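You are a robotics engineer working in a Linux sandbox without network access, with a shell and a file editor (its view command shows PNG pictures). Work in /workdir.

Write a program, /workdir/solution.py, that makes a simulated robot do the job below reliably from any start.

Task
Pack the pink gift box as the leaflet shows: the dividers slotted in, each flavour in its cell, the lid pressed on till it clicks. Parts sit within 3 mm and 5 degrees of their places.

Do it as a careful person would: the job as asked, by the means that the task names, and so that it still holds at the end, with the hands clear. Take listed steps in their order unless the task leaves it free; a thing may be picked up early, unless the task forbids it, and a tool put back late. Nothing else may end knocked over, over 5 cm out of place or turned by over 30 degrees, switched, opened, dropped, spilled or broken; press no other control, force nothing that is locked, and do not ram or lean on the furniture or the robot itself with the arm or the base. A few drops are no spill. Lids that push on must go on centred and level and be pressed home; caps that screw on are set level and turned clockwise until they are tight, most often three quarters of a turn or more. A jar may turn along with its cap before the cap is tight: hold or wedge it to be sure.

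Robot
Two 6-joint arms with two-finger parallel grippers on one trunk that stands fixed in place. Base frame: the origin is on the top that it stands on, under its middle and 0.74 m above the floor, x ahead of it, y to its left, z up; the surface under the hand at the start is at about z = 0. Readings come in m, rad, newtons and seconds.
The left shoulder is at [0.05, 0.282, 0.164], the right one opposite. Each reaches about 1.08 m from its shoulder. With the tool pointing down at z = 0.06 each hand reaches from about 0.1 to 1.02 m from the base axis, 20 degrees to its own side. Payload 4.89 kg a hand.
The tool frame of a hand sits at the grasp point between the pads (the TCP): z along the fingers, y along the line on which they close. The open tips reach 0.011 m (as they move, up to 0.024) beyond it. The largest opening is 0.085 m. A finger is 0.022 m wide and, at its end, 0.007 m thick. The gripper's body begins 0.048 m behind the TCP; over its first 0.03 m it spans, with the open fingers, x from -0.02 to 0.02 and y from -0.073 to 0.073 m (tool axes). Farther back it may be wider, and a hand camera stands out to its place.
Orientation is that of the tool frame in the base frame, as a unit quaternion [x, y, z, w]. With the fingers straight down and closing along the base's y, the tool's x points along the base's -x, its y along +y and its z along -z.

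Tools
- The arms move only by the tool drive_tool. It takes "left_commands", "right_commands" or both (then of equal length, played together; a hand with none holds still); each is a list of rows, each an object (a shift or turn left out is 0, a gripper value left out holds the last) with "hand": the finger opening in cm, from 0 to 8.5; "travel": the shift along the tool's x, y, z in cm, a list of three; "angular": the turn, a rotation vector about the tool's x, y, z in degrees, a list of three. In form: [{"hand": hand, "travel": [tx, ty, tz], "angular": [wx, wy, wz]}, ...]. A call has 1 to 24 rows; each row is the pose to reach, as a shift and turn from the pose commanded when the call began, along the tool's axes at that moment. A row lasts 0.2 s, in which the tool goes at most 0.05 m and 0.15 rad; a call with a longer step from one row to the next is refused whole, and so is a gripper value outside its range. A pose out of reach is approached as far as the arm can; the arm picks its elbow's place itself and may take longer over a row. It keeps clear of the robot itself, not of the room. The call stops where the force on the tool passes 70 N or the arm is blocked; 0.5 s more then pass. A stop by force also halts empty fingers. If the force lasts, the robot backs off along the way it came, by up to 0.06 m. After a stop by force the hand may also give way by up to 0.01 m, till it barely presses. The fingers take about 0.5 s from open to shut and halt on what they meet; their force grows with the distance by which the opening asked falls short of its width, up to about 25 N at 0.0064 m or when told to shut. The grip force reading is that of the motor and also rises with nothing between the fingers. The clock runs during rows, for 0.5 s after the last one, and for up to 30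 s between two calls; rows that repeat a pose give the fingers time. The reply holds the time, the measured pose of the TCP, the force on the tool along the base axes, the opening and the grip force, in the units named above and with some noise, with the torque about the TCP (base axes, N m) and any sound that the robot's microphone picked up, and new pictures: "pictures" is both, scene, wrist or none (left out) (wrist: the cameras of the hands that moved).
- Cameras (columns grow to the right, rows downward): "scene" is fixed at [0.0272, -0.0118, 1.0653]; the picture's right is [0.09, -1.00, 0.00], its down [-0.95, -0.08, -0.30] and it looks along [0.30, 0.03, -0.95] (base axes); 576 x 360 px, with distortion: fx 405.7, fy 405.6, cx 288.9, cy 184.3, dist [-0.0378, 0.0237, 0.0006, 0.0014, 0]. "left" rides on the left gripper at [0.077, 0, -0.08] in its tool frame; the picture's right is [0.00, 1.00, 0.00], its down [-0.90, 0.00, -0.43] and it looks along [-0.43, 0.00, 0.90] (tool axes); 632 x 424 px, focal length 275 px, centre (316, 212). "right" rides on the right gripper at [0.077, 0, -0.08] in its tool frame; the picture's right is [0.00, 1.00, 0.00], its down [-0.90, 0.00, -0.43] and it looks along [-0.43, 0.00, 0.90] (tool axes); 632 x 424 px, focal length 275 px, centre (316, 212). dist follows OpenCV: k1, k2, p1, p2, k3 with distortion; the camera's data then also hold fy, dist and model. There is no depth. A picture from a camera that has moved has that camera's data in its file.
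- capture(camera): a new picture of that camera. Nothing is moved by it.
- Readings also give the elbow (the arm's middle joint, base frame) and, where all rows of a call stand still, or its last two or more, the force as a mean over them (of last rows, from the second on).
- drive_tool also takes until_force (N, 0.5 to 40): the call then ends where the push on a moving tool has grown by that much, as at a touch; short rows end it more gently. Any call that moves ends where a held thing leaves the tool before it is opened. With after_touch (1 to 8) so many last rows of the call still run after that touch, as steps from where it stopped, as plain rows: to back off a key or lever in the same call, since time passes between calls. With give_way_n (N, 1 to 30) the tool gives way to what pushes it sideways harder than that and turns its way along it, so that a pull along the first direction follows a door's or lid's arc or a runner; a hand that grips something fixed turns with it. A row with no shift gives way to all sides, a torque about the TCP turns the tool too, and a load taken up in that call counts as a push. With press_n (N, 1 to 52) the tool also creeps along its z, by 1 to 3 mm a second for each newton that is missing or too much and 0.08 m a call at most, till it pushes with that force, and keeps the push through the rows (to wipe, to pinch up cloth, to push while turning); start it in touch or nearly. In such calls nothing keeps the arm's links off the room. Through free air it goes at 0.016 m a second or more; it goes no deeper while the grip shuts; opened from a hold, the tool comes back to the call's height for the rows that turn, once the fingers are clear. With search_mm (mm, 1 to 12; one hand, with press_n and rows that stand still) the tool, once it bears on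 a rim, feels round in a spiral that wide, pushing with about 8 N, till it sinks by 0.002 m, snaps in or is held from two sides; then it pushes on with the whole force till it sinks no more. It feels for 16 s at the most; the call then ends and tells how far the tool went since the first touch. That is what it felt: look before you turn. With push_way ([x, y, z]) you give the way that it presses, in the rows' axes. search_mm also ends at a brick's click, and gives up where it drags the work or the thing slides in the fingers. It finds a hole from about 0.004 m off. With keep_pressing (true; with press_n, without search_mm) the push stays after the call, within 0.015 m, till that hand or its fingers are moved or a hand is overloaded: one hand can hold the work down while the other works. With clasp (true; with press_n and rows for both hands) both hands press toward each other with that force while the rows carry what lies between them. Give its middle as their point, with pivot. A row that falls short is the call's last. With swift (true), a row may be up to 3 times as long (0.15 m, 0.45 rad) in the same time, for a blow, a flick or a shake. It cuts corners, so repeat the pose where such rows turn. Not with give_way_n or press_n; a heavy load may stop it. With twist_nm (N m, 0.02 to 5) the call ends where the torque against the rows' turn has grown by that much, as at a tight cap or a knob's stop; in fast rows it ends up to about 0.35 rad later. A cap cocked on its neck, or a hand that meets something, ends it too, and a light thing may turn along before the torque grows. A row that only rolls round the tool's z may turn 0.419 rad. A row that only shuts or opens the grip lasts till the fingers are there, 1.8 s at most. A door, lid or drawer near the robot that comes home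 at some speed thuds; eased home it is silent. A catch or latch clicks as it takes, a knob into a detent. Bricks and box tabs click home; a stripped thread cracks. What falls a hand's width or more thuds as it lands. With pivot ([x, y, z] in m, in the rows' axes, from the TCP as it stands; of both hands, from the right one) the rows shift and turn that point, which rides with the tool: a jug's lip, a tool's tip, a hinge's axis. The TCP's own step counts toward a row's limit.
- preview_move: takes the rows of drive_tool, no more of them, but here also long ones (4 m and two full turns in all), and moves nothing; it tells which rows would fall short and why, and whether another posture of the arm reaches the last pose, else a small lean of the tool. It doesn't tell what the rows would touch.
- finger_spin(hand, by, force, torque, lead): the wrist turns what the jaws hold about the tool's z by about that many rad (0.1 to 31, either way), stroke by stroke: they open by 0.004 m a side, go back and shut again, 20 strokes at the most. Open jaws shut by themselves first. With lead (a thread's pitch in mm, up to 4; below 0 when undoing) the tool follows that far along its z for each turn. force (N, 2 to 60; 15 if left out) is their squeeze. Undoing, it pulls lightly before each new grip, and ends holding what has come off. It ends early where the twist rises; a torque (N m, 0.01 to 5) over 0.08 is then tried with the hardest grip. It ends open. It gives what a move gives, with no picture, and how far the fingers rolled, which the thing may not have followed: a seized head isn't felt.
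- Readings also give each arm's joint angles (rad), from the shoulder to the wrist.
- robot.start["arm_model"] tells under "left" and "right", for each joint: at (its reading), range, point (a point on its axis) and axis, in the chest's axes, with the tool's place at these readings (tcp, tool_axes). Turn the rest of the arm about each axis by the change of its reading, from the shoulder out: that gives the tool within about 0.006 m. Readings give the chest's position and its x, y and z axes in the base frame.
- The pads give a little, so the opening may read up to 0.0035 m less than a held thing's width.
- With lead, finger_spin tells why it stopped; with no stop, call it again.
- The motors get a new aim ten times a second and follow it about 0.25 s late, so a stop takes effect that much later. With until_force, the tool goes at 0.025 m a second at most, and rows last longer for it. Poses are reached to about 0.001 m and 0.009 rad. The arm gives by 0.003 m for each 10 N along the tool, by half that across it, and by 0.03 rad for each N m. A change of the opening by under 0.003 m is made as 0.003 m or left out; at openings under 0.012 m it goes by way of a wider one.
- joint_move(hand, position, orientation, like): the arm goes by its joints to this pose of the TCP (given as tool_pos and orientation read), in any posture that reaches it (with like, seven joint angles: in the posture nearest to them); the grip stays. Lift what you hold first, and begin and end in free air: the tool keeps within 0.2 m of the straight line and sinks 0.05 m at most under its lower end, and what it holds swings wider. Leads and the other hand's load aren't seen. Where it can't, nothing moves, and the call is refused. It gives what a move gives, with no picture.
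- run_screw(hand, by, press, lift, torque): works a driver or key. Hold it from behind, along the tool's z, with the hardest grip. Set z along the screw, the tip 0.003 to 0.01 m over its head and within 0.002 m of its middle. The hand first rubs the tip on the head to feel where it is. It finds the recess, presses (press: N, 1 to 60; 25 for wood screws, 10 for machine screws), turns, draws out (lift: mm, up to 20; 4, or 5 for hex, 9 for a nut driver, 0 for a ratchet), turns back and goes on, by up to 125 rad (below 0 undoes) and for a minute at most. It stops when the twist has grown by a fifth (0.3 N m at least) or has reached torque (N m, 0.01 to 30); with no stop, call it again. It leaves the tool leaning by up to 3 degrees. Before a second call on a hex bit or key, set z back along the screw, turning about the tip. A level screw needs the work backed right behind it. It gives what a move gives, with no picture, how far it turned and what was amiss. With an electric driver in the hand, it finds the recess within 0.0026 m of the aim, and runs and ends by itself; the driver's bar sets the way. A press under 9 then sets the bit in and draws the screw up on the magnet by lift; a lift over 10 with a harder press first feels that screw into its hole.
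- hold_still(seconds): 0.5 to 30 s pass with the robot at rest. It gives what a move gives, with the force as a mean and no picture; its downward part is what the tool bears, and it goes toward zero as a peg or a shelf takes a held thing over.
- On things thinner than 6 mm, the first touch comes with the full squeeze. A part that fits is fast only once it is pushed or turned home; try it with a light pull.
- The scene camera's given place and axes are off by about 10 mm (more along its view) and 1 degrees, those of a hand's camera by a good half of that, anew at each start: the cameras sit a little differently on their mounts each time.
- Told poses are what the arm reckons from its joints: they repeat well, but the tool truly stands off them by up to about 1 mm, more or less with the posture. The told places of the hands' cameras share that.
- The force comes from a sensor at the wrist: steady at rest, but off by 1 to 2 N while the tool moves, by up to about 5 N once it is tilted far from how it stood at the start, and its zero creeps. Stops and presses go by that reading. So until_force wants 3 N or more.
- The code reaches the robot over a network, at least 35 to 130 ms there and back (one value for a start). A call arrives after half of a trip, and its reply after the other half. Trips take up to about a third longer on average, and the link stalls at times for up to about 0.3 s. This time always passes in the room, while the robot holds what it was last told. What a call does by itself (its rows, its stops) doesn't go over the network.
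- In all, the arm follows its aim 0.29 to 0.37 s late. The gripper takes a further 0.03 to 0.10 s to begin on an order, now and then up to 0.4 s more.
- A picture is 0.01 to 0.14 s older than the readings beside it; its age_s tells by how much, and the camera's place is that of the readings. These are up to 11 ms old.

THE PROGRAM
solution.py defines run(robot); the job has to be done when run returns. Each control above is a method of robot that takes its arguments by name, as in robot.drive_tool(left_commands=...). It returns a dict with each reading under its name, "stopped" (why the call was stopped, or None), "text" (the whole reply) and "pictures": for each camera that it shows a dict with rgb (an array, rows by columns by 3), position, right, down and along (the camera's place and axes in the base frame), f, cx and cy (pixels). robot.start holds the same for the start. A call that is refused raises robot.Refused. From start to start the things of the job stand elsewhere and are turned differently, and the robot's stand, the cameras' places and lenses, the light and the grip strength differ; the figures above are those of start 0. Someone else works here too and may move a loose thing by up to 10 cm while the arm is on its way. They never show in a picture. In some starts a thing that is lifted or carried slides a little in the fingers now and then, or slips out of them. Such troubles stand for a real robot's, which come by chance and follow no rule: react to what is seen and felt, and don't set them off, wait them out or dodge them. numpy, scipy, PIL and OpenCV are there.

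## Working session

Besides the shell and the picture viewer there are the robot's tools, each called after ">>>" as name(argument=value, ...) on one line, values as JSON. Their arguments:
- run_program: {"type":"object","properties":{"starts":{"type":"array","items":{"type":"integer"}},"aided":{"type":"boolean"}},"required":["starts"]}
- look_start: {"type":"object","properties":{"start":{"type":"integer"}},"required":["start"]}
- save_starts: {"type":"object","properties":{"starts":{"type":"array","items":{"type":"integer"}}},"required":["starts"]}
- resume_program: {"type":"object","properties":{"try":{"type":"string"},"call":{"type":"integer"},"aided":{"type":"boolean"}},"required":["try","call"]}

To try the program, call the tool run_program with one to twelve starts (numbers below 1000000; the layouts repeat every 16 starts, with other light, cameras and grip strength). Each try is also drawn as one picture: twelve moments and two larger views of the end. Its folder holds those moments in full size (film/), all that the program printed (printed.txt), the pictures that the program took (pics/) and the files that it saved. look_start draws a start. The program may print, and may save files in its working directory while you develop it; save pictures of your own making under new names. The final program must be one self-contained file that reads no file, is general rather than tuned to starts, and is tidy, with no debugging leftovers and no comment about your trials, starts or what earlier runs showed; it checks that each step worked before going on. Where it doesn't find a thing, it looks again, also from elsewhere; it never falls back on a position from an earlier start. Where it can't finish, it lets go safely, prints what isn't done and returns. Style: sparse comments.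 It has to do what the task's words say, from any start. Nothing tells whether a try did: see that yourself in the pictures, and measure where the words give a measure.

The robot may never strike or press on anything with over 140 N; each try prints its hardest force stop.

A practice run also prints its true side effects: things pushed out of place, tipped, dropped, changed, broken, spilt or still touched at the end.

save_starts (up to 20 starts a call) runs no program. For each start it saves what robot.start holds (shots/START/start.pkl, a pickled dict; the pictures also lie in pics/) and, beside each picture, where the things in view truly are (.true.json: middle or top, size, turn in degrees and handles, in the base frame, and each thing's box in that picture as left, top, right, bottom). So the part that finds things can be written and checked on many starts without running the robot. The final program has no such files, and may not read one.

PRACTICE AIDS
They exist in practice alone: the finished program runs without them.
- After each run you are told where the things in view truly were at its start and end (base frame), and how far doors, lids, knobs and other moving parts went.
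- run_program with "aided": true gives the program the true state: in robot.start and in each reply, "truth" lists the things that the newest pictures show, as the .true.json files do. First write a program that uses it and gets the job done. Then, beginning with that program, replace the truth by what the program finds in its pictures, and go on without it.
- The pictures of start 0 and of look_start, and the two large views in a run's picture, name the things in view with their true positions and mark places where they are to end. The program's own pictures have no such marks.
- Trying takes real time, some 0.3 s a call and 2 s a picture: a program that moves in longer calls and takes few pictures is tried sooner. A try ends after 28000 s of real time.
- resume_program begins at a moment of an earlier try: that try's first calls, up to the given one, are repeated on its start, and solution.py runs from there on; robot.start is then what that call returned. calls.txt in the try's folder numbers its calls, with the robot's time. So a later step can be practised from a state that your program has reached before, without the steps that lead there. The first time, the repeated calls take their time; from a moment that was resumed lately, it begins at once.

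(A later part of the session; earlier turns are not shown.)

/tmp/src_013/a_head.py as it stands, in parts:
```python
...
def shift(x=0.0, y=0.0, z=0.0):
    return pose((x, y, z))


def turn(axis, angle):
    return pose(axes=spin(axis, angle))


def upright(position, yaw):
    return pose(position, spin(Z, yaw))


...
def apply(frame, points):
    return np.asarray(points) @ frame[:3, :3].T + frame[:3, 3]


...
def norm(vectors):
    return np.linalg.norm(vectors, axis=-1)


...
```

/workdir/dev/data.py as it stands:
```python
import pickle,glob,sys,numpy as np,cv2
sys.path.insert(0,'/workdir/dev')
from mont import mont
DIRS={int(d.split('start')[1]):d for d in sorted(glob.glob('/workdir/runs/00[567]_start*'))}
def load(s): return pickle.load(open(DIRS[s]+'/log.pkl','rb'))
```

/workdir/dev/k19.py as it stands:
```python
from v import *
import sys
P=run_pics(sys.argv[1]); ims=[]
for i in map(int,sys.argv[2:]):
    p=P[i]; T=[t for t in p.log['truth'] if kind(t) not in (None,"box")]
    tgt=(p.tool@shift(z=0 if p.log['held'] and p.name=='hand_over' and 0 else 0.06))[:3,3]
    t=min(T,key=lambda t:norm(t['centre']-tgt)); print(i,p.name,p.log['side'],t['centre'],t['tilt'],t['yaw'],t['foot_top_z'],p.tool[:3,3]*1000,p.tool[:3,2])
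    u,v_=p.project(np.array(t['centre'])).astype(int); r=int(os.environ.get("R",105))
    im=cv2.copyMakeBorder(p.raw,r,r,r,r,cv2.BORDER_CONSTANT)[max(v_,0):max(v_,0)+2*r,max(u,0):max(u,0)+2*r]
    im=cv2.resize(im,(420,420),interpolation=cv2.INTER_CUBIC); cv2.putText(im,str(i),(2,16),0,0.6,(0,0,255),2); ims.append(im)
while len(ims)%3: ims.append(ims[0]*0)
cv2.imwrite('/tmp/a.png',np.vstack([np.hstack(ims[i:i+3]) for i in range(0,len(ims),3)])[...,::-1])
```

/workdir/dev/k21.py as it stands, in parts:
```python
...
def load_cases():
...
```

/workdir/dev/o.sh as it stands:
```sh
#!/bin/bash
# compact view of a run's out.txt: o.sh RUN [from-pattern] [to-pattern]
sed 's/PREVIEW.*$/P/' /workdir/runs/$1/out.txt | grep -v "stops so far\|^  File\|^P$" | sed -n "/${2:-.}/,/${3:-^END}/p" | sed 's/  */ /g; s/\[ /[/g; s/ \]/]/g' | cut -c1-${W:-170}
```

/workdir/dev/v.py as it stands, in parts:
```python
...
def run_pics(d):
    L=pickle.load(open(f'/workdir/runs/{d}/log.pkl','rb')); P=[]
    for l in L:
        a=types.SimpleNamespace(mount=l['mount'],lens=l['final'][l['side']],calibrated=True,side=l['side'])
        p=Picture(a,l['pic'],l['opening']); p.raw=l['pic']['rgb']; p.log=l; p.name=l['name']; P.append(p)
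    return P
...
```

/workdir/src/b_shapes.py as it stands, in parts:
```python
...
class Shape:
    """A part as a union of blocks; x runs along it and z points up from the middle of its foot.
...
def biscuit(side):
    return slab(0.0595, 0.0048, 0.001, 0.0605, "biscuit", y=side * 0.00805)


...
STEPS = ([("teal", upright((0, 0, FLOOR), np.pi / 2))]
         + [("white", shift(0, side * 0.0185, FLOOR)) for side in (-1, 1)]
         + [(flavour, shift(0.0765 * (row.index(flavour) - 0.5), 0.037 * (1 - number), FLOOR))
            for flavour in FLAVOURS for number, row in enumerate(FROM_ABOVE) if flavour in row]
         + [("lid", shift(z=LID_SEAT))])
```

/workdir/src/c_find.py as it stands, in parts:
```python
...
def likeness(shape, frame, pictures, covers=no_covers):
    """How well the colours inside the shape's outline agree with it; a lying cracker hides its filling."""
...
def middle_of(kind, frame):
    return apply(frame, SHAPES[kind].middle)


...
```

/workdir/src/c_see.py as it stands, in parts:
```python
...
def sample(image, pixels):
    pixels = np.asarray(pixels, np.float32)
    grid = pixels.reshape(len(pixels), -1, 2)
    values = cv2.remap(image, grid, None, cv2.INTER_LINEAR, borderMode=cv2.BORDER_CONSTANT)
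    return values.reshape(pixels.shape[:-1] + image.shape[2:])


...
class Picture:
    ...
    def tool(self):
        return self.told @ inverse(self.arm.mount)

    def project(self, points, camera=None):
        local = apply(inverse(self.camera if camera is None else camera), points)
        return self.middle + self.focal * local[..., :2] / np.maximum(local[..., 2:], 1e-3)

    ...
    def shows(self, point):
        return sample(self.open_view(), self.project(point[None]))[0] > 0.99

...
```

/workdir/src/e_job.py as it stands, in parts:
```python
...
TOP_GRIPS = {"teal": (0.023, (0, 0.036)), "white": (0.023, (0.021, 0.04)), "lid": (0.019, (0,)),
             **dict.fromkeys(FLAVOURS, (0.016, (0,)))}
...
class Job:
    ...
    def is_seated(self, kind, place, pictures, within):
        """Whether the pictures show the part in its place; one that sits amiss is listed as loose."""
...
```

```bash
cd /workdir && W=210 dev/o.sh 021_start2 '\[47\/' '\[64\/' | grep -v "noted \(lid\|vani\|choc\)" | head -30; echo; grep -h "seated" runs/021_start{2,6}/out.txt | sed 's/  */ /g' | grep -v "teal\|white\|lid"; echo;  W=210 dev/o.sh 021_start15 '\[81\/' '\[88\/' | grep -v "noted \(lid\|choc\)" | head -12
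```

```text
noted pandan [(0.82, [0.392, 0.159, 0.009], ''), (0.6, [0.397, 0.051, 0.017], 'lying'), (0.5, [0.342, 0.175, 0.011], 'lying')]
plan pandan left 2.65 0.0 0.0429 [392.47 159.04 8.92]
[50/272] [51/275] close 0.77 [0.66 0.11 -0.72] [-0.03 0.07 -0.45] [392.45 159.71 8.2]
gripped 0.0212 8.3 [-0.19 -0.2 0.24]
[52/284] held 0.91 [2.05 -0.09 -2.11] [0. -0.14 0.03]
box 1.0 [-0.02 -0.3] -0.05
[53/286] held 0.86 [-0.52 0.07 -0.01] [-0. 0.04 0.01]
box 1.0 [-0.13 0.14] 0.05
 in -4.6 [-0.01 0.29 -1.75] [0.22 -0.12 -0.] [0.4 -0.1 0.4] False
[54/300] [55/303] box 1.0 [0.07 -0.04] 0.05
seated pandan 0.9 [1.31 -0.21 -0.78] [0.03 -1.83 -0.23]
== pandan
plan pandan left 2.65 0.11 0.083 [362.02 24.73 17.81]
[56/309] close 0.23 [-7.41 -1.32 3.29] [0.59 0.21 -0.77] [369.83 26.94 16.49]
noted pandan [(0.69, [0.252, -0.146, 0.03], ''), (0.5, [0.325, 0.035, 0.065], 'lying'), (0.5, [0.334, 0.059, 0.011], 'lying')]
plan pandan left 2.65 0.0 0.0429 [252.11 -146.23 29.91]
[60/324] [61/327] close 0.89 [14.86 -0.15 -22.66] [-1.97 -22.09 -1.9] [254.53 -142.07 3.24]
plan pandan left 2.65 0.0 0.0429 [254.53 -142.07 3.24]
[62/331] [63/334] close 0.8 [0.72 0.29 1.77] [0.08 -0.17 0.18] [254.42 -141.22 4.96]
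gripped 0.0216 9.8 [-0.07 0.1 0.96]
pandan: DROPPED
[64/345] [65/348] [66/351] box 0.94 [0.63 -0.05] -0.04

seated pandan 0.9 [ 1.31 -0.21 -0.78] [ 0.03 -1.83 -0.23]
seated pandan 0.89 [-2.57 0.04 -0.3 ] [-0.03 1.23 -0.19]
seated vanilla 0.95 [ 0.24 0.53 -0.77] [ 0. -0.1 -0.33]
seated vanilla 0.91 [ 0.24 0.51 -0.86] [-0.05 -0.95 -0.24]
seated chocolate 0.93 [-2.38 0.23 -0.33] [ 0.02 0.65 -0.24]
seated chocolate 0.99 [ 1.61 -0.4 -0.88] [ 0.06 -0.4 -0.15]
seated pandan 0.89 [-2.46 -0.37 -0.57] [ 0.01 2.09 -0.21]
seated pandan 0.88 [-0.33 0.23 -0.22] [0.01 0.46 0.34]
seated vanilla 0.9 [-1.71 -0.5 0.39] [ 0.1 0.67 -0.15]
seated vanilla 0.92 [-1.56 0.05 -1.28] [0.11 0.15 0.21]
seated chocolate 0.98 [0.71 0.12 0.2 ] [ 0.01 0.57 -0.31]
seated chocolate 0.97 [-0.36 -0.58 -0.69] [ 0.04 -0.31 0.46]

noted vanilla [(0.75, [0.443, 0.203, 0.009], 'lying'), (0.34, [0.372, 0.329, 0.011], 'lying')]
no plan vanilla [0.44 0.2 0.01]
plan vanilla left 0.9 0.11 0.083 [372.07 329.2 10.65]
[84/468] [85/471] close 0.58 [-9.22 0.52 1.11] [-0.09 3.11 5.23] [366.33 336.5 11.17]
plan vanilla left 0.9 0.11 0.083 [366.33 336.5 11.17]
[86/475] [87/478] close 0.55 [-2.13 0.1 -2.28] [-1.58 0.03 -2.8] [367. 339.55 11.08]
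missed [-0.4 0.07 1.67] [-0.16 0.02 -10.45]
vanilla: the fingers did not get it
plan vanilla left 0.9 0.11 0.069 [367. 339.55 11.08]
[88/488] [89/491] close 0.57 [1.3 -0.79 2.43] [-0.11 -0.43 3.13] [365.73 337.07 10.41]
```

```bash
cd /workdir/dev && R=150 python k19.py 021_start15 82 84 86 && cp /tmp/a.png /tmp/b1.png && R=150 python k19.py 021_start12 101 103 117 && cp /tmp/a.png /tmp/b2.png && R=120 python k19.py 021_start2 123 127 133 && python -c "
import cv2,numpy as np
cv2.imwrite('/tmp/a.png',np.vstack([cv2.imread(f) for f in ('/tmp/b1.png','/tmp/b2.png','/tmp/a.png')]))"
```

```text
82 views left [0.458, 0.188, 0.029] 137 -45.0 [0.0, 0.058] [469.62 134.38 341.62] [-0.29  0.   -0.96]
84 look_closely left [0.254, 0.244, 0.039] 90 -55.0 [0.008, 0.069] [345.01 312.83 101.33] [ 0.   -0.01 -1.  ]
86 look_closely left [0.254, 0.244, 0.039] 90 -55.0 [0.008, 0.069] [336.9  325.7  101.98] [ 0.05 -0.07 -1.  ]
101 views right [0.205, 0.492, 0.011] 0 133.0 [0.0, 0.022] [268.11 319.46 260.85] [-0.3  -0.   -0.96]
103 look_closely right [0.28, 0.037, 0.035] 90 -91.0 [0.004, 0.065] [279.66  42.07 159.34] [ 0.16  0.03 -0.99]
117 hand_over left [0.281, -0.102, 0.159] 50 175.0 [0.128, 0.19] [280.63 -45.92 240.92] [ 0.   -0.69 -0.72]
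123 side_view right [0.317, 0.074, 0.04] 105 -98.0 [0.008, 0.073] [261.57  57.47 159.3 ] [-0.04  0.19 -0.98]
127 views right [0.34, 0.064, 0.048] 114 -98.0 [0.016, 0.08] [316.49  96.31 260.48] [-0.3   0.   -0.95]
133 look_closely right [0.317, 0.074, 0.04] 105 -98.0 [0.008, 0.073] [285.39  75.81 153.52] [ 0.25 -0.02 -0.97]
```

View /tmp/a.png

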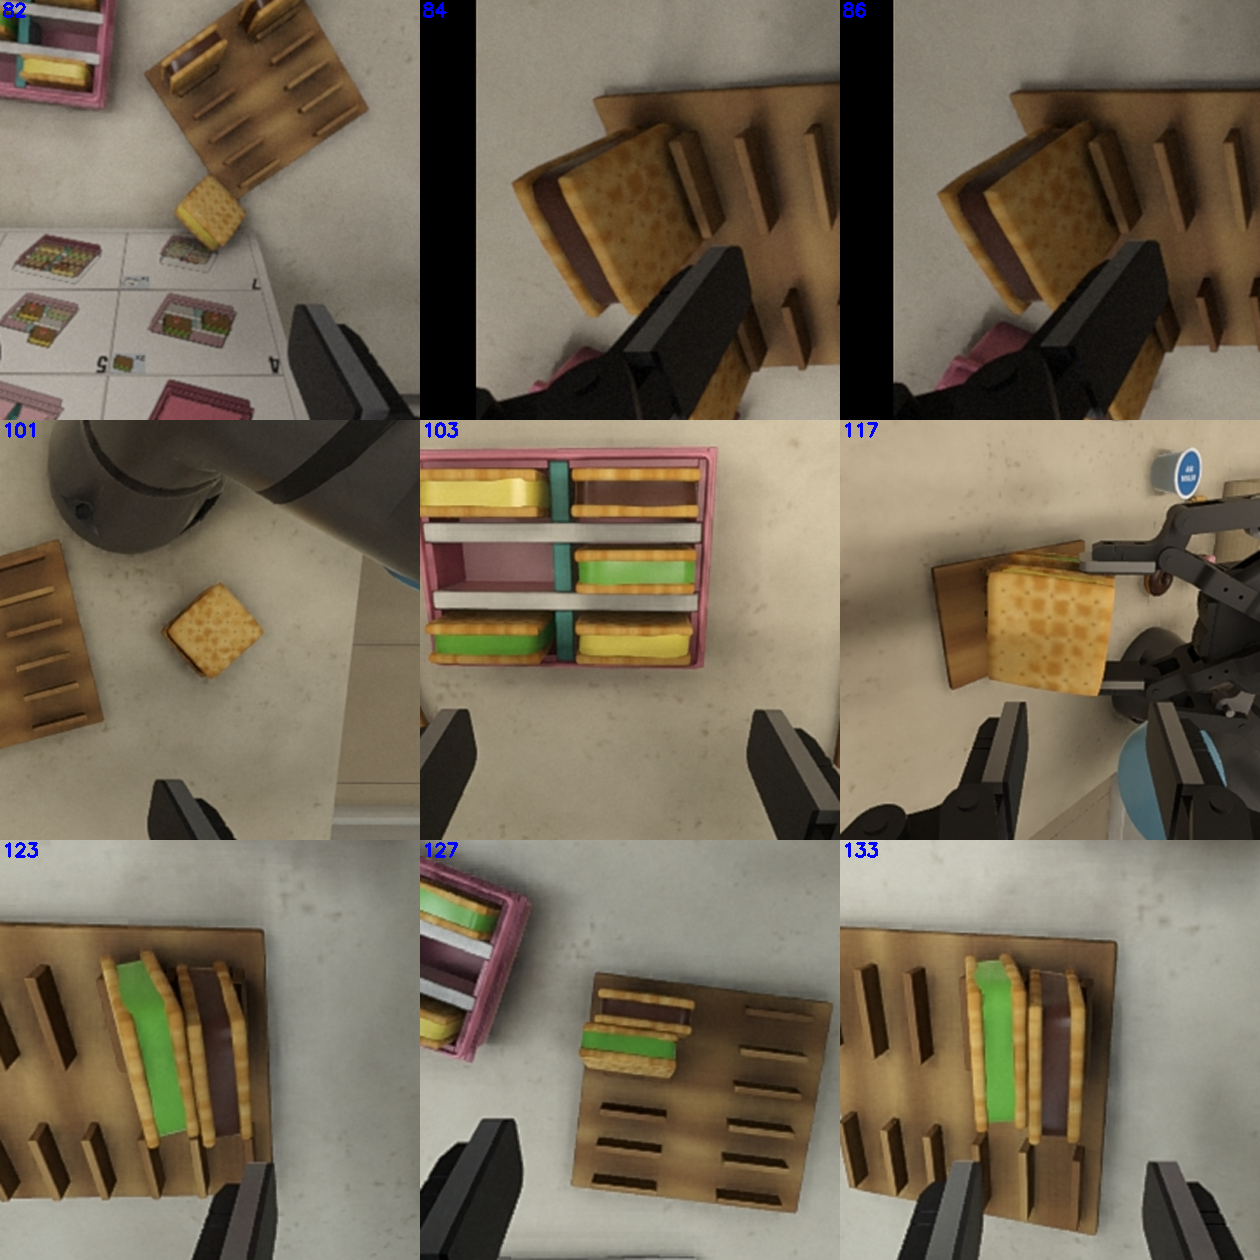

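```bash
cd /workdir/dev && cat > k26.py <<'E'
from k21 import *
def stats(f,Q):
    side=np.sign(f[2,1]); st=np.linspace(-0.024,0.024,32)
    g=np.stack(np.broadcast_arrays(st,side*0.0105,0.0305+st[:,None]),-1)
    out=[]
    for p in Q:
        rgb=sample(p.rgb,p.project(apply(f,g))); h,s,v=cv2.split(cv2.cvtColor(rgb,cv2.COLOR_RGB2HSV))
        out.append([np.median(h),np.median(s),np.median(v),np.median(np.abs(s-cv2.GaussianBlur(s,(0,0),3)))*100,np.median(np.abs(h-cv2.GaussianBlur(h,(0,0),3)))])
    return np.mean(out,0)
R=[]
for c in load_cases():
    if c['name']=='fetch' and c['tilt']<30 and len(c['Q'])==2: R.append(stats(c['F'],c['Q']))
R=np.array(R); print('biscuit min',R.min(0),'max',R.max(0))
for run in ('021_start15','021_start12','021_start6','021_start2','016_start7','016_start14','016_start11'):
    P=run_pics(run); W=[]
    for i,p in enumerate(P[:-1]):
        if p.name not in ('look_closely','fetch') or P[i+1].name!='side_view': continue
        for t in p.log['truth']:
            if t['name']=='cracker rack' and norm(t['centre'][:2]-p.tool[:2,3])<0.1:
                for dx,dy in ((0,0),(0,.05),(0,-.05)):
                    f=upright([*t['centre'][:2],-0.0025],np.radians(t['yaw']))@shift(dx,dy)@turn(X,np.pi/2)@shift(z=-0.0305)
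                    if all(q.shows(middle_of('pandan',f)) for q in P[i:i+2]) and likeness(Shape([biscuit(1)]),f,P[i:i+2])>0.4: W.append(stats(f,P[i:i+2]))
    if W: W=np.array(W); print(run,len(W),'wood 10%',np.percentile(W,10,0),'90%',np.percentile(W,90,0))
E
python k26.py
cat > k27.py <<'E'
from v import *
import io,contextlib
for run in ('021_start6','021_start2','016_start7','016_start14','016_start11','016_start4','016_start0','016_start5'):
    P=run_pics(run); i=max(i for i,p in enumerate(P) if len(p.log['packed'])==8 and p.name=='pack')
    j=Job.__new__(Job); j.box=P[i+2].log['box']; j.loose={k:[] for k in TOP_GRIPS}
    with contextlib.redirect_stdout(io.StringIO()) as o:
        for k,pl in STEPS[:9]: j.is_seated(k,pl,P[i:i+2],0.006)
    print(run,' | '.join('%s %.0f'%(l.split()[2],norm(np.array(l.split('[')[1].split(']')[0].split(),float))) for l in o.getvalue().strip().split('\n')),[k for k,v in j.loose.items() if v])
E
python k27.py
```

```text
biscuit min [38.29  0.51  0.87  2.18  0.54] max [40.59  0.58  1.21  2.87  0.83]
021_start15 39 wood 10% [30.22  0.52  0.42  0.63  0.48] 90% [31.13  0.6   0.77  1.7   0.81]
021_start12 27 wood 10% [30.19  0.55  0.45  0.5   0.52] 90% [33.93  0.6   0.8   2.74  1.54]
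021_start6 54 wood 10% [30.84  0.51  0.49  0.53  0.57] 90% [37.59  0.58  0.99  2.93  1.06]
021_start2 42 wood 10% [30.69  0.53  0.42  0.47  0.51] 90% [34.9   0.59  0.93  2.45  2.61]
016_start7 18 wood 10% [31.33  0.52  0.53  0.6   0.55] 90% [33.48  0.58  0.78  2.01  1.63]
016_start14 18 wood 10% [29.83  0.53  0.51  0.49  0.5 ] 90% [32.31  0.57  0.89  2.43  1.73]
016_start11 18 wood 10% [30.15  0.53  0.48  0.51  0.48] 90% [33.22  0.59  0.84  2.14  1.55]
021_start6 0.13 1 | 0.86 2 | 0.82 1 | 0.92 2 | 0.87 1 | 0.91 1 | 0.92 1 | 0.87 3 | 0.97 1 []
021_start2 0.99 1 | 0.86 1 | 0.87 1 | 0.0 0 | 0.87 1 | 0.9 1 | 0.87 1 | 0.87 1 | 0.99 2 []
016_start7 0.09 3 | 0.83 1 | 0.97 0 | 0.95 2 | 0.93 2 | 0.94 1 | 0.94 1 | 0.69 3 | 0.97 1 []
016_start14 0.98 1 | 0.68 1 | 0.28 1 | 0.93 1 | 0.89 2 | 0.92 1 | 0.97 1 | 0.91 1 | 0.98 2 []
016_start11 0.98 1 | 0.78 0 | 0.65 1 | 0.91 2 | 0.92 1 | 0.85 1 | 0.88 2 | 0.86 2 | 0.94 2 []
016_start4 0.32 1 | 0.84 2 | 0.91 1 | 0.88 3 | 0.9 1 | 0.87 2 | 0.88 2 | 0.93 2 | 0.95 0 []
016_start0 0.98 1 | 0.96 0 | 0.77 1 | 0.83 2 | 0.9 1 | 0.89 1 | 0.89 1 | 0.87 2 | 0.96 2 []
016_start5 0.99 1 | 0.98 0 | 0.79 1 | 0.85 2 | 0.95 2 | 0.87 1 | 0.93 1 | 0.9 2 | 0.97 2 []
```

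```bash
cd /workdir && cat build.sh && wc -l src/*.py && cat src/e_job.py
```

```text
#!/bin/bash
cd /workdir
if [ "$1" = final ]; then cat src/a_head.py src/b_shapes.py src/c_see.py src/c_find.py src/d_arm.py src/e_job.py | grep -v '#DBG$' > solution.py
else cat src/a_head.py src/b_shapes.py src/c_see.py src/c_find.py src/d_arm.py src/e_job.py dev/wrap.py > solution.py; fi
python -m py_compile solution.py && wc -l solution.py
   76 src/a_head.py
  103 src/b_shapes.py
  223 src/c_find.py
  215 src/c_see.py
  257 src/d_arm.py
  732 src/e_job.py
 1606 total
# ---------------------------------------------------------------- grips

# How deep the fingers take a part from above, and how far from its middle they may.
TOP_GRIPS = {"teal": (0.023, (0, 0.036)), "white": (0.023, (0.021, 0.04)), "lid": (0.019, (0,)),
             **dict.fromkeys(FLAVOURS, (0.016, (0,)))}
Grip = collections.namedtuple("Grip", "cost tool width")


def top_grips(kind):
    """Ways to hold a part by its faces, fit for setting it in; the tool is given in the part's frame."""
    depth, offsets = TOP_GRIPS[kind]
    width = SHAPES[kind].size[1]
    for offset, lean in itertools.product(offsets, (0, 0.2, -0.2, 0.4, -0.4)):
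        tips = pointing_down((-offset, 0, SHAPES[kind].top - depth + 0.011 * abs(lean)), 0, lean)
        yield Grip(0.03 * abs(lean) + 0.02 * (offset != offsets[0]), tips @ shift(z=-finger_reach(width)), width)


def edge_grips(kind):
    """Ways to hold a part that lies on a face."""
    _, thick, width = BULK[kind]
    offsets = () if kind == "lid" else (0,) if kind in FLAVOURS else (0.039, -0.039, 0.01, -0.01, 0)
    for offset, flip, lean in itertools.product(offsets, (0, np.pi), (0, 0.2, -0.2)):
        tips = shift(offset, max(0.0022 - thick / 2, -0.007) + 0.011 * abs(lean), width / 2) @ turn(X, -np.pi / 2)
        tool = tips @ pointing_down((0, 0, 0), flip, lean) @ shift(z=-finger_reach(width))
        yield Grip(0.1 + 0.05 * abs(lean) + 0.01 * (abs(offset) < 0.02), tool, width)


def squeeze(kind, width):
    """The opening to ask for; a cracker gets about half the full force."""
    return width - 0.0042 if kind in FLAVOURS else 0.0


def let_go(kind, width):
    return width + (0.0065 if kind in FLAVOURS else 0.013)


def is_from_top(hold):
    return abs(hold[2, 1]) < 0.5


def centred(kind, hold):
    """The hold as the closing fingers leave it: square and midway between them."""
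    middle, across = SHAPES[kind].middle, hold[:3, np.abs(hold[1, :3]).argmax()]
    square = Rotation.align_vectors([Y * np.sign(across[1])], [across])[0].as_matrix()
    return pose(apply(hold, middle) * (1, 0, 1), square @ hold[:3, :3]) @ shift(*-middle)


def solids(kind, frame):
    length, width, height = BULK[kind]
    if kind == "box":
        return ([block(frame @ shift(side * 0.0768, 0, 0.023), (0.0053, 0.0615, 0.023)) for side in (-1, 1)]
                + [block(frame @ shift(0, side * 0.056, 0.023), (0.082, 0.0055, 0.023)) for side in (-1, 1)])
    body = [block(frame @ shift(z=height / 2), (length / 2, width / 2, height / 2))]
    return body + [block(frame @ shift(z=0.051), (0.03, 0.006, 0.012))] * (kind == "lid")


def load_spheres(kind, hold):
    radius = min(BULK[kind][1] / 2, 0.02)
    spans = [np.linspace(radius, size - radius, int(np.ceil(size / 0.022))) for size in BULK[kind]]
    points = apply(hold, np.array(list(itertools.product(*spans))) - np.multiply(BULK[kind], (0.5, 0.5, 0)))
    return np.c_[points, np.full(len(points), radius)]


# ---------------------------------------------------------------- the job

TABLE = block(shift(0.3, 0, -0.5), (2, 2, 0.5))
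# Room left for whatever stands on the table: low things in the work area, tall ones to its sides.
CLUTTER = [block(shift(0.3, 0, -0.5), (2, 2, 0.572))] + [block(shift(0.6, side), (0.4, 0.42, 0.3)) for side in (-1, 1)]
WORK_MIDDLE, WORK_RADIUS = np.array([0.3, 0.0]), 0.58
NEAR_PARK, FAR_PARK = 0.9, 2.65
HOVER, CARRY = 0.08, 0.095
ON_TABLE = 0.02, 0.02, 0, 0, 0, 0.1
# Small shifts (x, y, yaw) to try when a part stands on the edge of its slot.
FEELERS = np.multiply(sorted(itertools.product((0, 1, -1, 2, -2), (0, 1, -1, 2, -2), (0, 1, -1)),
                             key=lambda step: np.square(step) @ (1, 1.1, 2.5))[1:21], (0.0012, 0.0007, 0.007))


def camera_at(arm, position, yaw, lean=0.3):
    tool = pointing_down((0, 0, 0), yaw, lean)
    return shift(*(position - apply(tool, arm.mount[:3, 3]))) @ tool


def wall(x):
    return block(shift(x + 1), (1, 2, 2))


def backed(tool, length=HOVER):
    return tool @ shift(z=-length)


class Job:
    def __init__(self, robot):
        self.arms = [Arm(robot, "right"), Arm(robot, "left")]
        self.behind = [block(shift(0.7, 0, 0.14), (0.26, 0.6, 0.14)), wall(0.63)]
        self.box = None
        self.loose = {kind: [] for kind in TOP_GRIPS}
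        self.packed = {}
        self.kind = self.held = None
        self.upset, self.missed, self.barred = False, [], []
        self.overview, self.bare = [], None
        self.surveys = self.searches = 0

    # ---- moving

    def other(self, arm):
        return self.arms[arm is self.arms[0]]

    def things(self):
        known = [(kind, frame) for kind, found in self.loose.items() for sure, frame in found if sure > 0.5]
        known += [(kind, self.box @ place) for kind, place in self.packed.values()] + [("box", self.box)]
        return [solid for kind, frame in known for solid in solids(kind, frame)]

    def try_go(self, arm, goal):
        other = self.other(arm)
        obstacles = MAST + self.behind + CLUTTER + other.as_obstacles()
        if len(other.load):
            obstacles += solids(self.held[0], other.aim @ self.held[1])
        for path in itertools.islice(arm.routes(goal, obstacles), 6):
            if arm.reaches(path[np.linspace(0, len(path) - 1, min(24, len(path))).astype(int)]):
                arm.move(path, rest=1)
                return True
        return False

    def go(self, arm, goal):
        if not self.try_go(arm, goal):
            raise Trouble("there was no clear way for the arm")

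    def work_with(self, arm, heading=NEAR_PARK):
        """Parks the other arm."""
        other, self.arm = self.other(arm), arm
        if not other.is_parked(heading) and not self.try_go(other, other.parked(heading)):
            self.go(arm, arm.parked(NEAR_PARK))
            self.go(other, other.parked(heading))

    def rise(self, arm):
        """Lifts the hand and its load over the things on the table."""
        spheres = np.vstack([hand_spheres(arm.grip), arm.load])
        lack = CARRY - (apply(arm.aim, spheres[:, :3])[:, 2] - spheres[:, 3]).min()
        if lack > 0.005:
            start = arm.aim
            first = backed(start, min(lack, 0.025))
            arm.move([first], pace=0.25)
            arm.move([shift(z=lack + start[2, 3] - first[2, 3]) @ first], rest=1)

    def room_at(self, arm, tool, opening, obstacles):
        """The empty hand's clearance on its way in to a pose; the fingers may come near the things themselves."""
        if arm.clearance([tool], self.things() + [TABLE], opening, NO_LOAD)[0] < 0:
            return -1.0
        return min(0.025, arm.clearance([tool, backed(tool)], MAST + self.behind + obstacles, opening, NO_LOAD).min())

    # ---- looking

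    def views(self, arm, tools):
        return [arm.look() for tool in tools if self.try_go(arm, tool)]

    def side_view(self, arm):
        """A picture from a little to one side, for depth."""
        start = arm.aim
        for step in ((0, 0.05), (0, -0.05), (0.05, 0), (-0.05, 0)):
            if self.try_go(arm, start @ shift(*step)):
                return [arm.look()]
        return []

    def views_around(self, point):
        tools = []
        for yaw, side in ((-1.2, -1), (0, 0), (1.2, 1)):
            position = max(point[0] - 0.04, 0.22), point[1] - 0.06 * side, 0.36 if point[0] < 0.35 else 0.44
            tools.append(camera_at(self.arm, position, yaw, 0.0 if self.held else 0.3))
        return self.views(self.arm, tools)

    def survey(self, arm):
        """Pictures of the whole table, from other places each time."""
        spots = [(0.4, 0.3, 0), (0.32, 0.17, -2.2), (0.3, -0.08, -1.57), (0.36, -0.05, 0)]
        jitter = np.random.default_rng(self.surveys).uniform(-1, 1, (len(spots), 3)) * (0.05, 0.08, 0.6) * (self.surveys > 1)
        self.surveys += 1
        return self.views(arm, [camera_at(arm, (x, arm.sign * y, 0.44), arm.sign * yaw) for x, y, yaw in spots + jitter])

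    def guess_box(self, arm, survey):
        """The likeliest place of the box for a camera whose mount is not yet known; it sets the arm's lens to suit."""
        shape, guesses = SHAPES["box"], [(0.0, None, np.eye(4))]
        plan = plan_view(survey, evidence_for("pink"), 0.04, WORK_MIDDLE, WORK_RADIUS)
        starts = [upright((x, y, 0), yaw) for x, y, yaw in bars(plan, WORK_MIDDLE, *shape.size[:2], 5)]
        for start in starts + [self.box] * (self.box is not None):
            arm.lens = np.eye(4)
            box, quality = fit(shape, start, survey, ON_TABLE, (20, 12, 8, 4, 3), calibrate=True)
            if quality > 0.75 and sum(picture.shows(box[:3, 3] + corner) for picture in survey for corner in shape.corners) > 8:
                guesses.append((quality, box, arm.lens))
        _, box, arm.lens = max(guesses, key=lambda guess: guess[0])
        return box

    def calibrate(self, arm):
        """Finds the box and the leaflet, and from several views of the box how the arm's camera really sits."""
        shape = SHAPES["box"]
        arm.lens, arm.calibrated = np.eye(4), False
        survey = self.survey(arm)
        box = self.guess_box(arm, survey)
        if box is None:
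            raise Trouble("the box was not found")
        leaflet = find_leaflet(self.overview + survey)
        print("leaflet", leaflet and (leaflet[0][:3, 3], leaflet[1]), find_leaflet.last)  #DBG
        if leaflet:
            foot, width = leaflet
            self.behind = [block(foot @ shift(0, 0.05, 0.155), (max(0.43 - width / 2, 0.22), 0.055, 0.16)),
                            wall(foot[0, 3] + 0.19)]
        close = []
        turns = [pointing_down((*box[:2, 3], height), yaw_of(box) + quarter * np.pi / 2)
                 for quarter, height in enumerate((0.13, 0.17, 0.13, 0.17))]
        for tool in sorted(turns, key=lambda tool: arm.posture(tool[None])[1][0]):
            aside = unit(np.r_[WORK_MIDDLE - box[:2, 3], 0])
            if any(self.try_go(arm, shift(*(aside + Z) * step) @ tool) for step in (0, 0.03, 0.06)):
                close.append(arm.look())
        box = fit(shape, box, survey + close, ON_TABLE, (16, 8, 4), calibrate=True)[0]
        arm.calibrated = True
        box = fit(shape, box, survey + close, ON_TABLE, (4, 3, 2), calibrate=True)[0]
        qualities = [fit(shape, box, [picture], [1e-6] * 6, (3,))[1] for picture in close]
        print("calibrated", arm.side, arm.lens[:3, 3] * 1000, np.degrees(rotvec(arm.lens)), np.array(qualities))  #DBG
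        if len(close) < 2 or min(qualities) < 0.55 or np.mean(qualities) < 0.8:
            arm.calibrated = False
            raise Trouble("the views of the box do not agree")
        self.box = self.facing(box)
        self.overview += survey

    def facing(self, frame):
        """Keeps the same end of the box in front, for it looks alike both ways round."""
        last = -Y if self.box is None else self.box[:3, 0]
        return frame if frame[:3, 0] @ last > 0 else frame @ turn(Z, np.pi)

    def take_stock(self):
        for arm in self.arms:
            arm.follow([shift(z=max(0, 0.4 - arm.aim[2, 3])) @ arm.aim])
        for attempt, arm in itertools.product(range(5), self.arms[::-1]):
            try:
                if not arm.calibrated:
                    self.work_with(arm, FAR_PARK if attempt % 2 else NEAR_PARK)
                    self.calibrate(arm)
            except Trouble as trouble:
                print(f"{arm.side} camera: {trouble}")
        if not all(arm.calibrated for arm in self.arms):
            raise Trouble("the box was not found")
        self.note(self.overview)
        bare = plan_view(self.overview, lambda picture: picture.colour("white"), 0.0, WORK_MIDDLE, WORK_RADIUS) > 0.4
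        self.bare = (ndimage.distance_transform_edt(bare) - ndimage.distance_transform_edt(~bare)).astype(np.float32) * CELL

    def bare_room(self, points):
        """How far the bare table reaches around the points; below zero where it is taken."""
        return sample(self.bare, (points[:, :2] - WORK_MIDDLE + WORK_RADIUS) / CELL).min()

    def wanted(self, kind):
        return sum(name == kind and step not in self.packed for step, (name, _) in enumerate(STEPS))

    def note(self, pictures, middle=WORK_MIDDLE, radius=WORK_RADIUS):
        """Replaces what is known of the loose parts that the pictures cover within the radius."""
        for kind in filter(self.wanted, self.loose):
            found = find(kind, pictures, middle, radius)
            if kind in ("teal", "white") or kind == self.kind != "lid":
                found += find(kind, pictures, middle, radius, lying=True)
            if kind == self.kind:
                found += find_tumbled(kind, pictures, middle, radius)
            unseen = [(sure, frame) for sure, frame in self.loose[kind] if norm(frame[:2, 3] - middle[:2]) > radius
                      or sum(picture.shows(middle_of(kind, frame)) for picture in pictures) < 2]
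            self.keep(kind, found + unseen)

    def keep(self, kind, found):
        """Lists the likeliest of these as the loose parts of this kind, with one that is in the box's way first."""
        found = distinct(kind, [(sure, frame) for sure, frame in found if sure > 0.25 and self.may_be_loose(kind, frame)])
        found = [(sure if rank < self.wanted(kind) else min(sure, 0.5), frame) for rank, (sure, frame) in enumerate(found)]
        self.loose[kind] = sorted(found, key=lambda item: not (item[0] > 0.5 and self.is_over_box(kind, item[1])))
        print("noted", kind, [(round(sure, 2), frame[:3, 3].round(3).tolist(), "lying" * is_lying(frame)) for sure, frame in self.loose[kind]])  #DBG

    def is_over_box(self, kind, frame):
        return (np.abs(apply(inverse(self.box), middle_of(kind, frame))[:2]) < (0.1, 0.08)).all()

    def may_be_loose(self, kind, frame):
        middle = middle_of(kind, frame)
        if frame[0, 3] < -0.04 or any(distance(middle, obstacle) < 0.012 for obstacle in self.behind + MAST):
            return False
        others = [solids(name, other)[0] for name, found in self.loose.items() for sure, other in found if name != kind and sure > 0.7]
        if self.upset and kind == self.kind and any(distance(middle, solid) < 0.002 for solid in others):
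            return False
        if kind == "lid" and self.is_over_box(kind, frame) and frame[2, 3] < 0.025:
            return False
        return not any(name == kind and overlap(kind, frame, self.box @ place) and frame[2, 3] < 0.015
                       for name, place in self.packed.values())
< truncated lines 298-457 >
...ening))
        arm.move([backed(arm.aim, 0.04)], pace=0.25)
        raise Trouble("the fingers did not get it")

    def hold(self, kind, frame):
        self.held = kind, frame
        self.arm.load = load_spheres(kind, frame)

    def see_held(self, picture):
        """Measures how far the part has slid or turned between the fingers."""
        kind, hold = self.held
        slack = (0.0015, 0.001, 0.004, 0, 0.006, 0.01) if is_from_top(hold) else (0.002, 0.004, 0.001, 0.01, 0.01, 0.03)
        for pivots, least in (((0,), 0.55), (np.array([0, 1, -1, 2, -2, 3, -3, 4, -4]) * 0.16, 0.35)):
            starts = [picture.tool @ shift(x, 0, z) @ turn(Y, pivot) @ hold
                      for pivot, x, z in itertools.product(pivots, (0, 0.007, -0.007), (0, 0.007))]
            sure, frame = best_match(SHAPES[kind].in_hand(), starts, [picture], slack)
            change = inverse(picture.tool @ hold) @ frame  #DBG
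            print("held", round(sure, 2), change[:3, 3] * 1000, np.degrees(rotvec(change)))  #DBG
            if sure > least:
                return self.hold(kind, inverse(picture.tool) @ frame)
        raise Trouble("it does not sit in the fingers as it should")

    def meetings(self, place):
        """Ways for the other hand to take the held part from above, as (giver's tool, part's frame, grip), the best first."""
        giver, taker = self.arm, self.other(self.arm)
        kind, hold = self.held
        grips = [(same, grip) for same in symmetries(kind) for grip in top_grips(kind)]
        costs = [grip.cost + 0.05 * (not self.ways_in(taker, FAR_PARK, kind, inverse(grip.tool), place)) for _, grip in grips]
        found = []
        for x, y, yaw, quarter in itertools.product((0.28, 0.34, 0.4), (-0.14, 0, 0.14), (-0.6, 0, 0.6), range(4)):
            tool = upright((x, y, 0.17), yaw) @ turn(X, np.pi - giver.sign * 0.8) @ turn(Z, quarter * np.pi / 2)
            frames = [tool @ hold @ same for same, _ in grips]
            tools = np.array([frame @ grip.tool for frame, (_, grip) in zip(frames, grips)])
            around = MAST + self.behind + CLUTTER
            room = np.minimum(taker.clearance(tools, around, 0.04), taker.clearance(tools @ shift(z=-HOVER), around, 0.04))
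            room = np.where(tools[:, 2, 2] < -0.5, np.minimum(room, giver.clearance([tool, backed(tool)], around).min()), -1)
            if room.max() > 0.01:
                between = taker.clearance(tools, giver.as_obstacles(tool), 0.04)
                over_box = 0.02 * (norm(tool[:2, 3] - self.box[:2, 3]) < 0.13)
                found += [(costs[i] + over_box - min(room[i], 0.03) - min(between[i], 0.01), tool, frames[i], grips[i][1])
                          for i in np.flatnonzero((room > 0.01) & (between > 0.001))]
        return [item[1:] for item in sorted(found, key=lambda item: item[0])]

    def hand_over(self, place):
        """Passes a part that was picked up by its edges to the other hand."""
        giver, taker = self.arm, self.other(self.arm)
        kind = self.held[0]
        if kind not in FLAVOURS:
            self.see_held(giver.look())
        for tool, frame, grip in self.meetings(place)[:10]:
            taker.set_grip(grip.width + 0.02)
            if self.try_go(giver, tool) and self.try_go(taker, backed(frame @ grip.tool)) and taker.reaches([frame @ grip.tool]):
                break
            self.work_with(giver)
        else:
            raise Trouble("the hands found no place to meet")
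        frame = giver.tool @ inverse(tool) @ frame
        fingers = [apply(giver.tool, solid) for solid in gripper_corners(giver.opening)]
        starts = [shift(*giver.tool[:3, 2] * slid) @ frame for slid in (0, 0.005, 0.01)]
        pictures = [taker.look()] + self.side_view(taker)
        sure, seen = best_match(SHAPES[kind], starts, pictures, (0.003, 0.004, 0.003, 0.03, 0.02, 0.03), lambda _: fingers)
        print("handover", tool[:3, 3], grip.cost, round(sure, 2), (inverse(frame) @ seen)[:3, 3] * 1000, np.degrees(rotvec(inverse(frame) @ seen)))  #DBG
        if sure < 0.25:
            raise Trouble("the other hand does not see it where it should be")
        self.take(taker, kind, seen, grip)
        giver.load = NO_LOAD
        giver.set_grip(min(giver.opening + 0.016, 0.085))
        giver.move([backed(giver.aim)], pace=0.3)
        taker.move([backed(taker.aim, 0.03)], pace=0.5)
        self.work_with(taker)

    # ---- setting down

    def free_spots(self, kind):
        """Places on the bare table with room for the part, the roomiest first."""
        obstacles, spots = self.things() + self.behind + MAST, []
        length, width = BULK[kind][:2]
        outline = np.array(list(itertools.product(np.linspace(-length, length, 7) / 2, np.linspace(-width, width, 5) / 2, [0.01])))
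        for x, y, yaw in itertools.product(np.arange(0.16, 0.5, 0.02), np.arange(-0.4, 0.41, 0.02), np.arange(4) * np.pi / 4):
            points = apply(upright((x, y, 0), yaw), outline)
            if self.bare_room(points) > 0.005:
                least = min(self.bare_room(points), *(distance(points, obstacle).min() for obstacle in obstacles))
                spots.append((min(least, 0.04) - 0.04 * norm((x, y) - WORK_MIDDLE), upright((x, y, 0), yaw)))
        return [spot for _, spot in ranked(spots)]

    def set_down(self):
        """Puts the held part on a free spot of the table."""
        arm, (kind, hold) = self.arm, self.held
        _, thick, height = BULK[kind]
        rest = np.eye(4) if is_from_top(hold) else shift(0, height / 2, thick / 2) @ turn(X, np.pi / 2)
        parked, taken = self.other(arm).as_obstacles()[:8], []
        for spot, flip in itertools.product(self.free_spots(kind)[:200], (0, np.pi)):
            frame = spot @ turn(Z, flip) @ rest
            tool = frame @ inverse(hold)
            if any(gap(spot, other)[0] < 0.06 for other in taken) or self.room_at(arm, shift(z=0.003) @ tool, arm.opening + 0.015, parked) < 0.01:
                continue
            if self.try_go(arm, shift(z=CARRY) @ tool):
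                if arm.follow([shift(z=0.03) @ tool], pace=0.1, until_force=4):
                    arm.follow([shift(z=-0.004) @ tool], pace=0.025, until_force=3)
                if arm.tool[2, 3] - tool[2, 3] < 0.007 + 0.004 * len(taken):
                    self.loose[kind].insert(0, (1.0, frame))
                    return self.release()
                self.rise(arm)
                taken.append(spot)
        raise Trouble("there was no room to put it down")

    def release(self):
        arm, kind = self.arm, self.held[0]
        self.held, arm.load = None, NO_LOAD
        arm.set_grip(min(let_go(kind, arm.opening), 0.085))
        arm.move([backed(arm.aim, 0.025)], pace=0.25)
        arm.move([shift(z=HOVER - 0.025) @ arm.aim], rest=1)

    def free_hands(self):
        """After a mishap: puts down what is held, or looks where it fell."""
        fell_at = None
        if self.held and not len(self.arm.load):
            fell_at, self.held = (self.arm.tool @ self.held[1])[:3, 3], None
        for arm in self.arms:
            self.rise(arm)
        self.work_with(self.arm, FAR_PARK if self.other(self.arm).is_parked(FAR_PARK) else NEAR_PARK)
        if self.held:
            self.set_down()
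        if fell_at is not None:
            self.look_over(fell_at)

    # ---- setting in

    def hover(self, place):
        """Carries the held part high over its place; returns the place, turned the way that suits the arm."""
        arm, hold = self.arm, self.held[1]

        def effort(way):
            rolls = arm.posture(np.array([arm.aim, self.over(way[1], CARRY)]))[1]
            return 0.001 * abs(rolls[1] - rolls[0]) - way[0]

        for heading in (NEAR_PARK, FAR_PARK)[self.other(arm).is_parked(FAR_PARK):]:
            for _, turned in sorted(self.ways_in(arm, heading, *self.held, place), key=effort):
                self.work_with(arm, heading)
                seated = self.box @ turned @ inverse(hold)
                if self.try_go(arm, self.over(turned, CARRY)) and arm.reaches([shift(z=-0.004) @ seated]):
                    return turned
                self.barred.append((arm, heading, seated))
        raise Trouble("it cannot be set in with this grip")

    def over(self, place, height):
        return self.box @ shift(z=height - place[2, 3]) @ place @ inverse(self.held[1])

    def bring(self, place):
        """Brings the held part to just over its place, as two looks confirm; returns the part's seat."""
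        arm = self.arm
        low, least = (0.078, 0.6) if self.held[0] == "lid" else (RIM + 0.014, 0.75)
        for _ in range(5):
            turned = self.hover(place)
            for height in (CARRY, low):
                aimed = self.over(turned, height)
                if height < CARRY and not arm.follow([self.over(turned, 0.085), aimed], pace=0.1, rest=2, until_force=4):
                    raise Trouble("something is in the way")
                picture = arm.look()
                self.see_held(picture)
                if not self.see_box([picture], least):
                    self.rise(arm)
                    self.seek_box()
                    least = 0.5
                    break
                if norm((aimed - self.over(turned, height))[:2, 3]) > 0.004 or gap(aimed, self.over(turned, height))[1] > 0.06:
                    self.rise(arm)
                    break
            else:
                return self.box @ turned
        raise Trouble("the box or the part keeps moving")

    def feel_in(self, seat):
        """Lowers the part, feeling for the slot where it catches; True once it is far enough in to settle by itself."""
        arm, (kind, hold) = self.arm, self.held
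        free, taps, lowest = arm.force[2], 6 if kind in FLAVOURS else 28, np.inf
        goal, feelers = seat, []
        height = min((arm.tool @ hold)[2, 3], RIM + 0.014) - seat[2, 3]
        while height > -0.006:
            height -= 0.006
            arm.aim = blend(arm.aim, arm.tool, 0.6)
            arrived = arm.follow([shift(z=height) @ goal @ inverse(hold)], pace=0.025, rest=2, until_force=3)
            left = (arm.tool @ hold)[2, 3] - seat[2, 3]
            off = inverse(seat) @ arm.tool @ hold  #DBG
            if arrived and arm.force[2] - free < 2:
                continue
            print("   in %.1f" % (1000 * height), off[:3, 3] * 1000, np.degrees(rotvec(off)), arm.force, arrived)  #DBG
            if left < 0.008:
                break
            guided = kind != "lid" and left < 0.027
            if left < lowest - 0.002:
                lowest, feelers = left, [goal @ upright((x, y, 0), yaw) for x, y, yaw in FEELERS[:2 if guided else 20]]
            if not taps or not feelers:
                return guided
            goal, height, taps = feelers.pop(0), max(left, lowest) + 0.001, taps - 1
            arm.move([shift(z=height - left) @ arm.aim, shift(z=height) @ goal @ inverse(hold)], pace=0.025, rest=1)
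        return True

    def press_home(self):
        """Presses the lid down in small steps till it clicks, and a little more."""
        arm, free, enough = self.arm, self.arm.force[2], 58
        arm.heard = ""
        for _ in range(30):
            arm.follow([shift(z=-0.0015) @ arm.aim], rest=2)
            print("   lid", arm.tool[:3, 3] * 1000, arm.force, arm.heard)  #DBG
            clicked, push = "snap" in arm.heard or "click" in arm.heard, arm.force[2] - free
            if clicked:
                enough = min(enough, push + 6)
            if push > enough:
                break
        arm.move([shift(z=0.0005) @ arm.tool], pace=0.1, rest=2)
        return clicked

    def set_in(self, place):
        for _ in range(3):
            if self.feel_in(self.bring(place)) and (self.held[0] != "lid" or self.press_home()):
                return self.release()
            self.rise(self.arm)
            self.seek_box()
        raise Trouble("it does not go in")

    def is_seated(self, kind, place, pictures, within):
        """Whether the pictures show the part in its place; one that sits amiss is listed as loose."""
        shape, seat = SHAPES[kind].above(0.047 if kind in FLAVOURS else 0.036), self.box @ place
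        starts = [seat @ shift(z=high) for high in (0, 0.008, 0.016, 0.028, 0.04)]
        sure, frame = best_match(shape, starts, pictures, (0.003, 0.003, 0.004, 0.01, 0.05, 0.05))
        error, angle = norm(middle_of(kind, frame) - middle_of(kind, seat)), gap(seat, frame)[1]
        print("seated", kind, round(sure, 2), (middle_of(kind, inverse(seat) @ frame) - SHAPES[kind].middle) * 1000, np.degrees(rotvec(inverse(seat) @ frame)))  #DBG
        if sure > 0.4 and (error > within or angle > 0.08):
            self.loose[kind].insert(0, (1.0, frame))
            return False
        return sure > 0.4

    def pack(self, step):
        self.kind, place = kind, place = STEPS[step]
        self.searches, self.missed = 0, []
        for attempt in range(12):
            try:
                self.upset = attempt > 0
                if self.upset:
                    self.free_hands()
                self.fetch(kind, place)
                if not is_from_top(self.held[1]):
                    self.hand_over(place)
                self.set_in(place)
                pictures, listed = [self.arm.look()] + self.side_view(self.arm), len(self.loose[kind])
                self.see_box(pictures)
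                if self.is_seated(kind, place, pictures, 0.006 if kind == "lid" else 0.0035):
                    self.packed[step] = kind, place
                    return
                if len(self.loose[kind]) == listed:
                    self.look_over(self.box[:3, 3])
                raise Trouble("it does not sit in its place")
            except Trouble as trouble:
                print(f"{kind}: {trouble}")
        raise Trouble(f"the {kind} part could not be packed")

    def pack_all(self):
        for step in range(len(STEPS)):
            print("==", STEPS[step][0])  #DBG
            self.pack(step)

    def stand_back(self):
        """Puts down what is still held and parks both arms."""
        try:
            if self.held:
                self.free_hands()
        except Trouble:
            if self.held and len(self.arm.load):
                self.arm.follow([shift(z=-self.arm.aim[2, 3]) @ self.arm.aim], pace=0.05, until_force=4)
                self.release()
        for arm in self.arms:
            self.rise(arm)
        self.work_with(self.arm)
        self.go(self.arm, self.arm.parked(NEAR_PARK))


def run(robot):
    job = Job(robot)
    try:
        job.take_stock()
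        job.pack_all()
    except Trouble as trouble:
        left = [kind for step, (kind, _) in enumerate(STEPS) if step not in job.packed]
        print(f"Stopped, as {trouble}. Not packed: {', '.join(left)}.")
    try:
        job.stand_back()
    except Trouble as trouble:
        print(f"The arms are not parked: {trouble}.")
```

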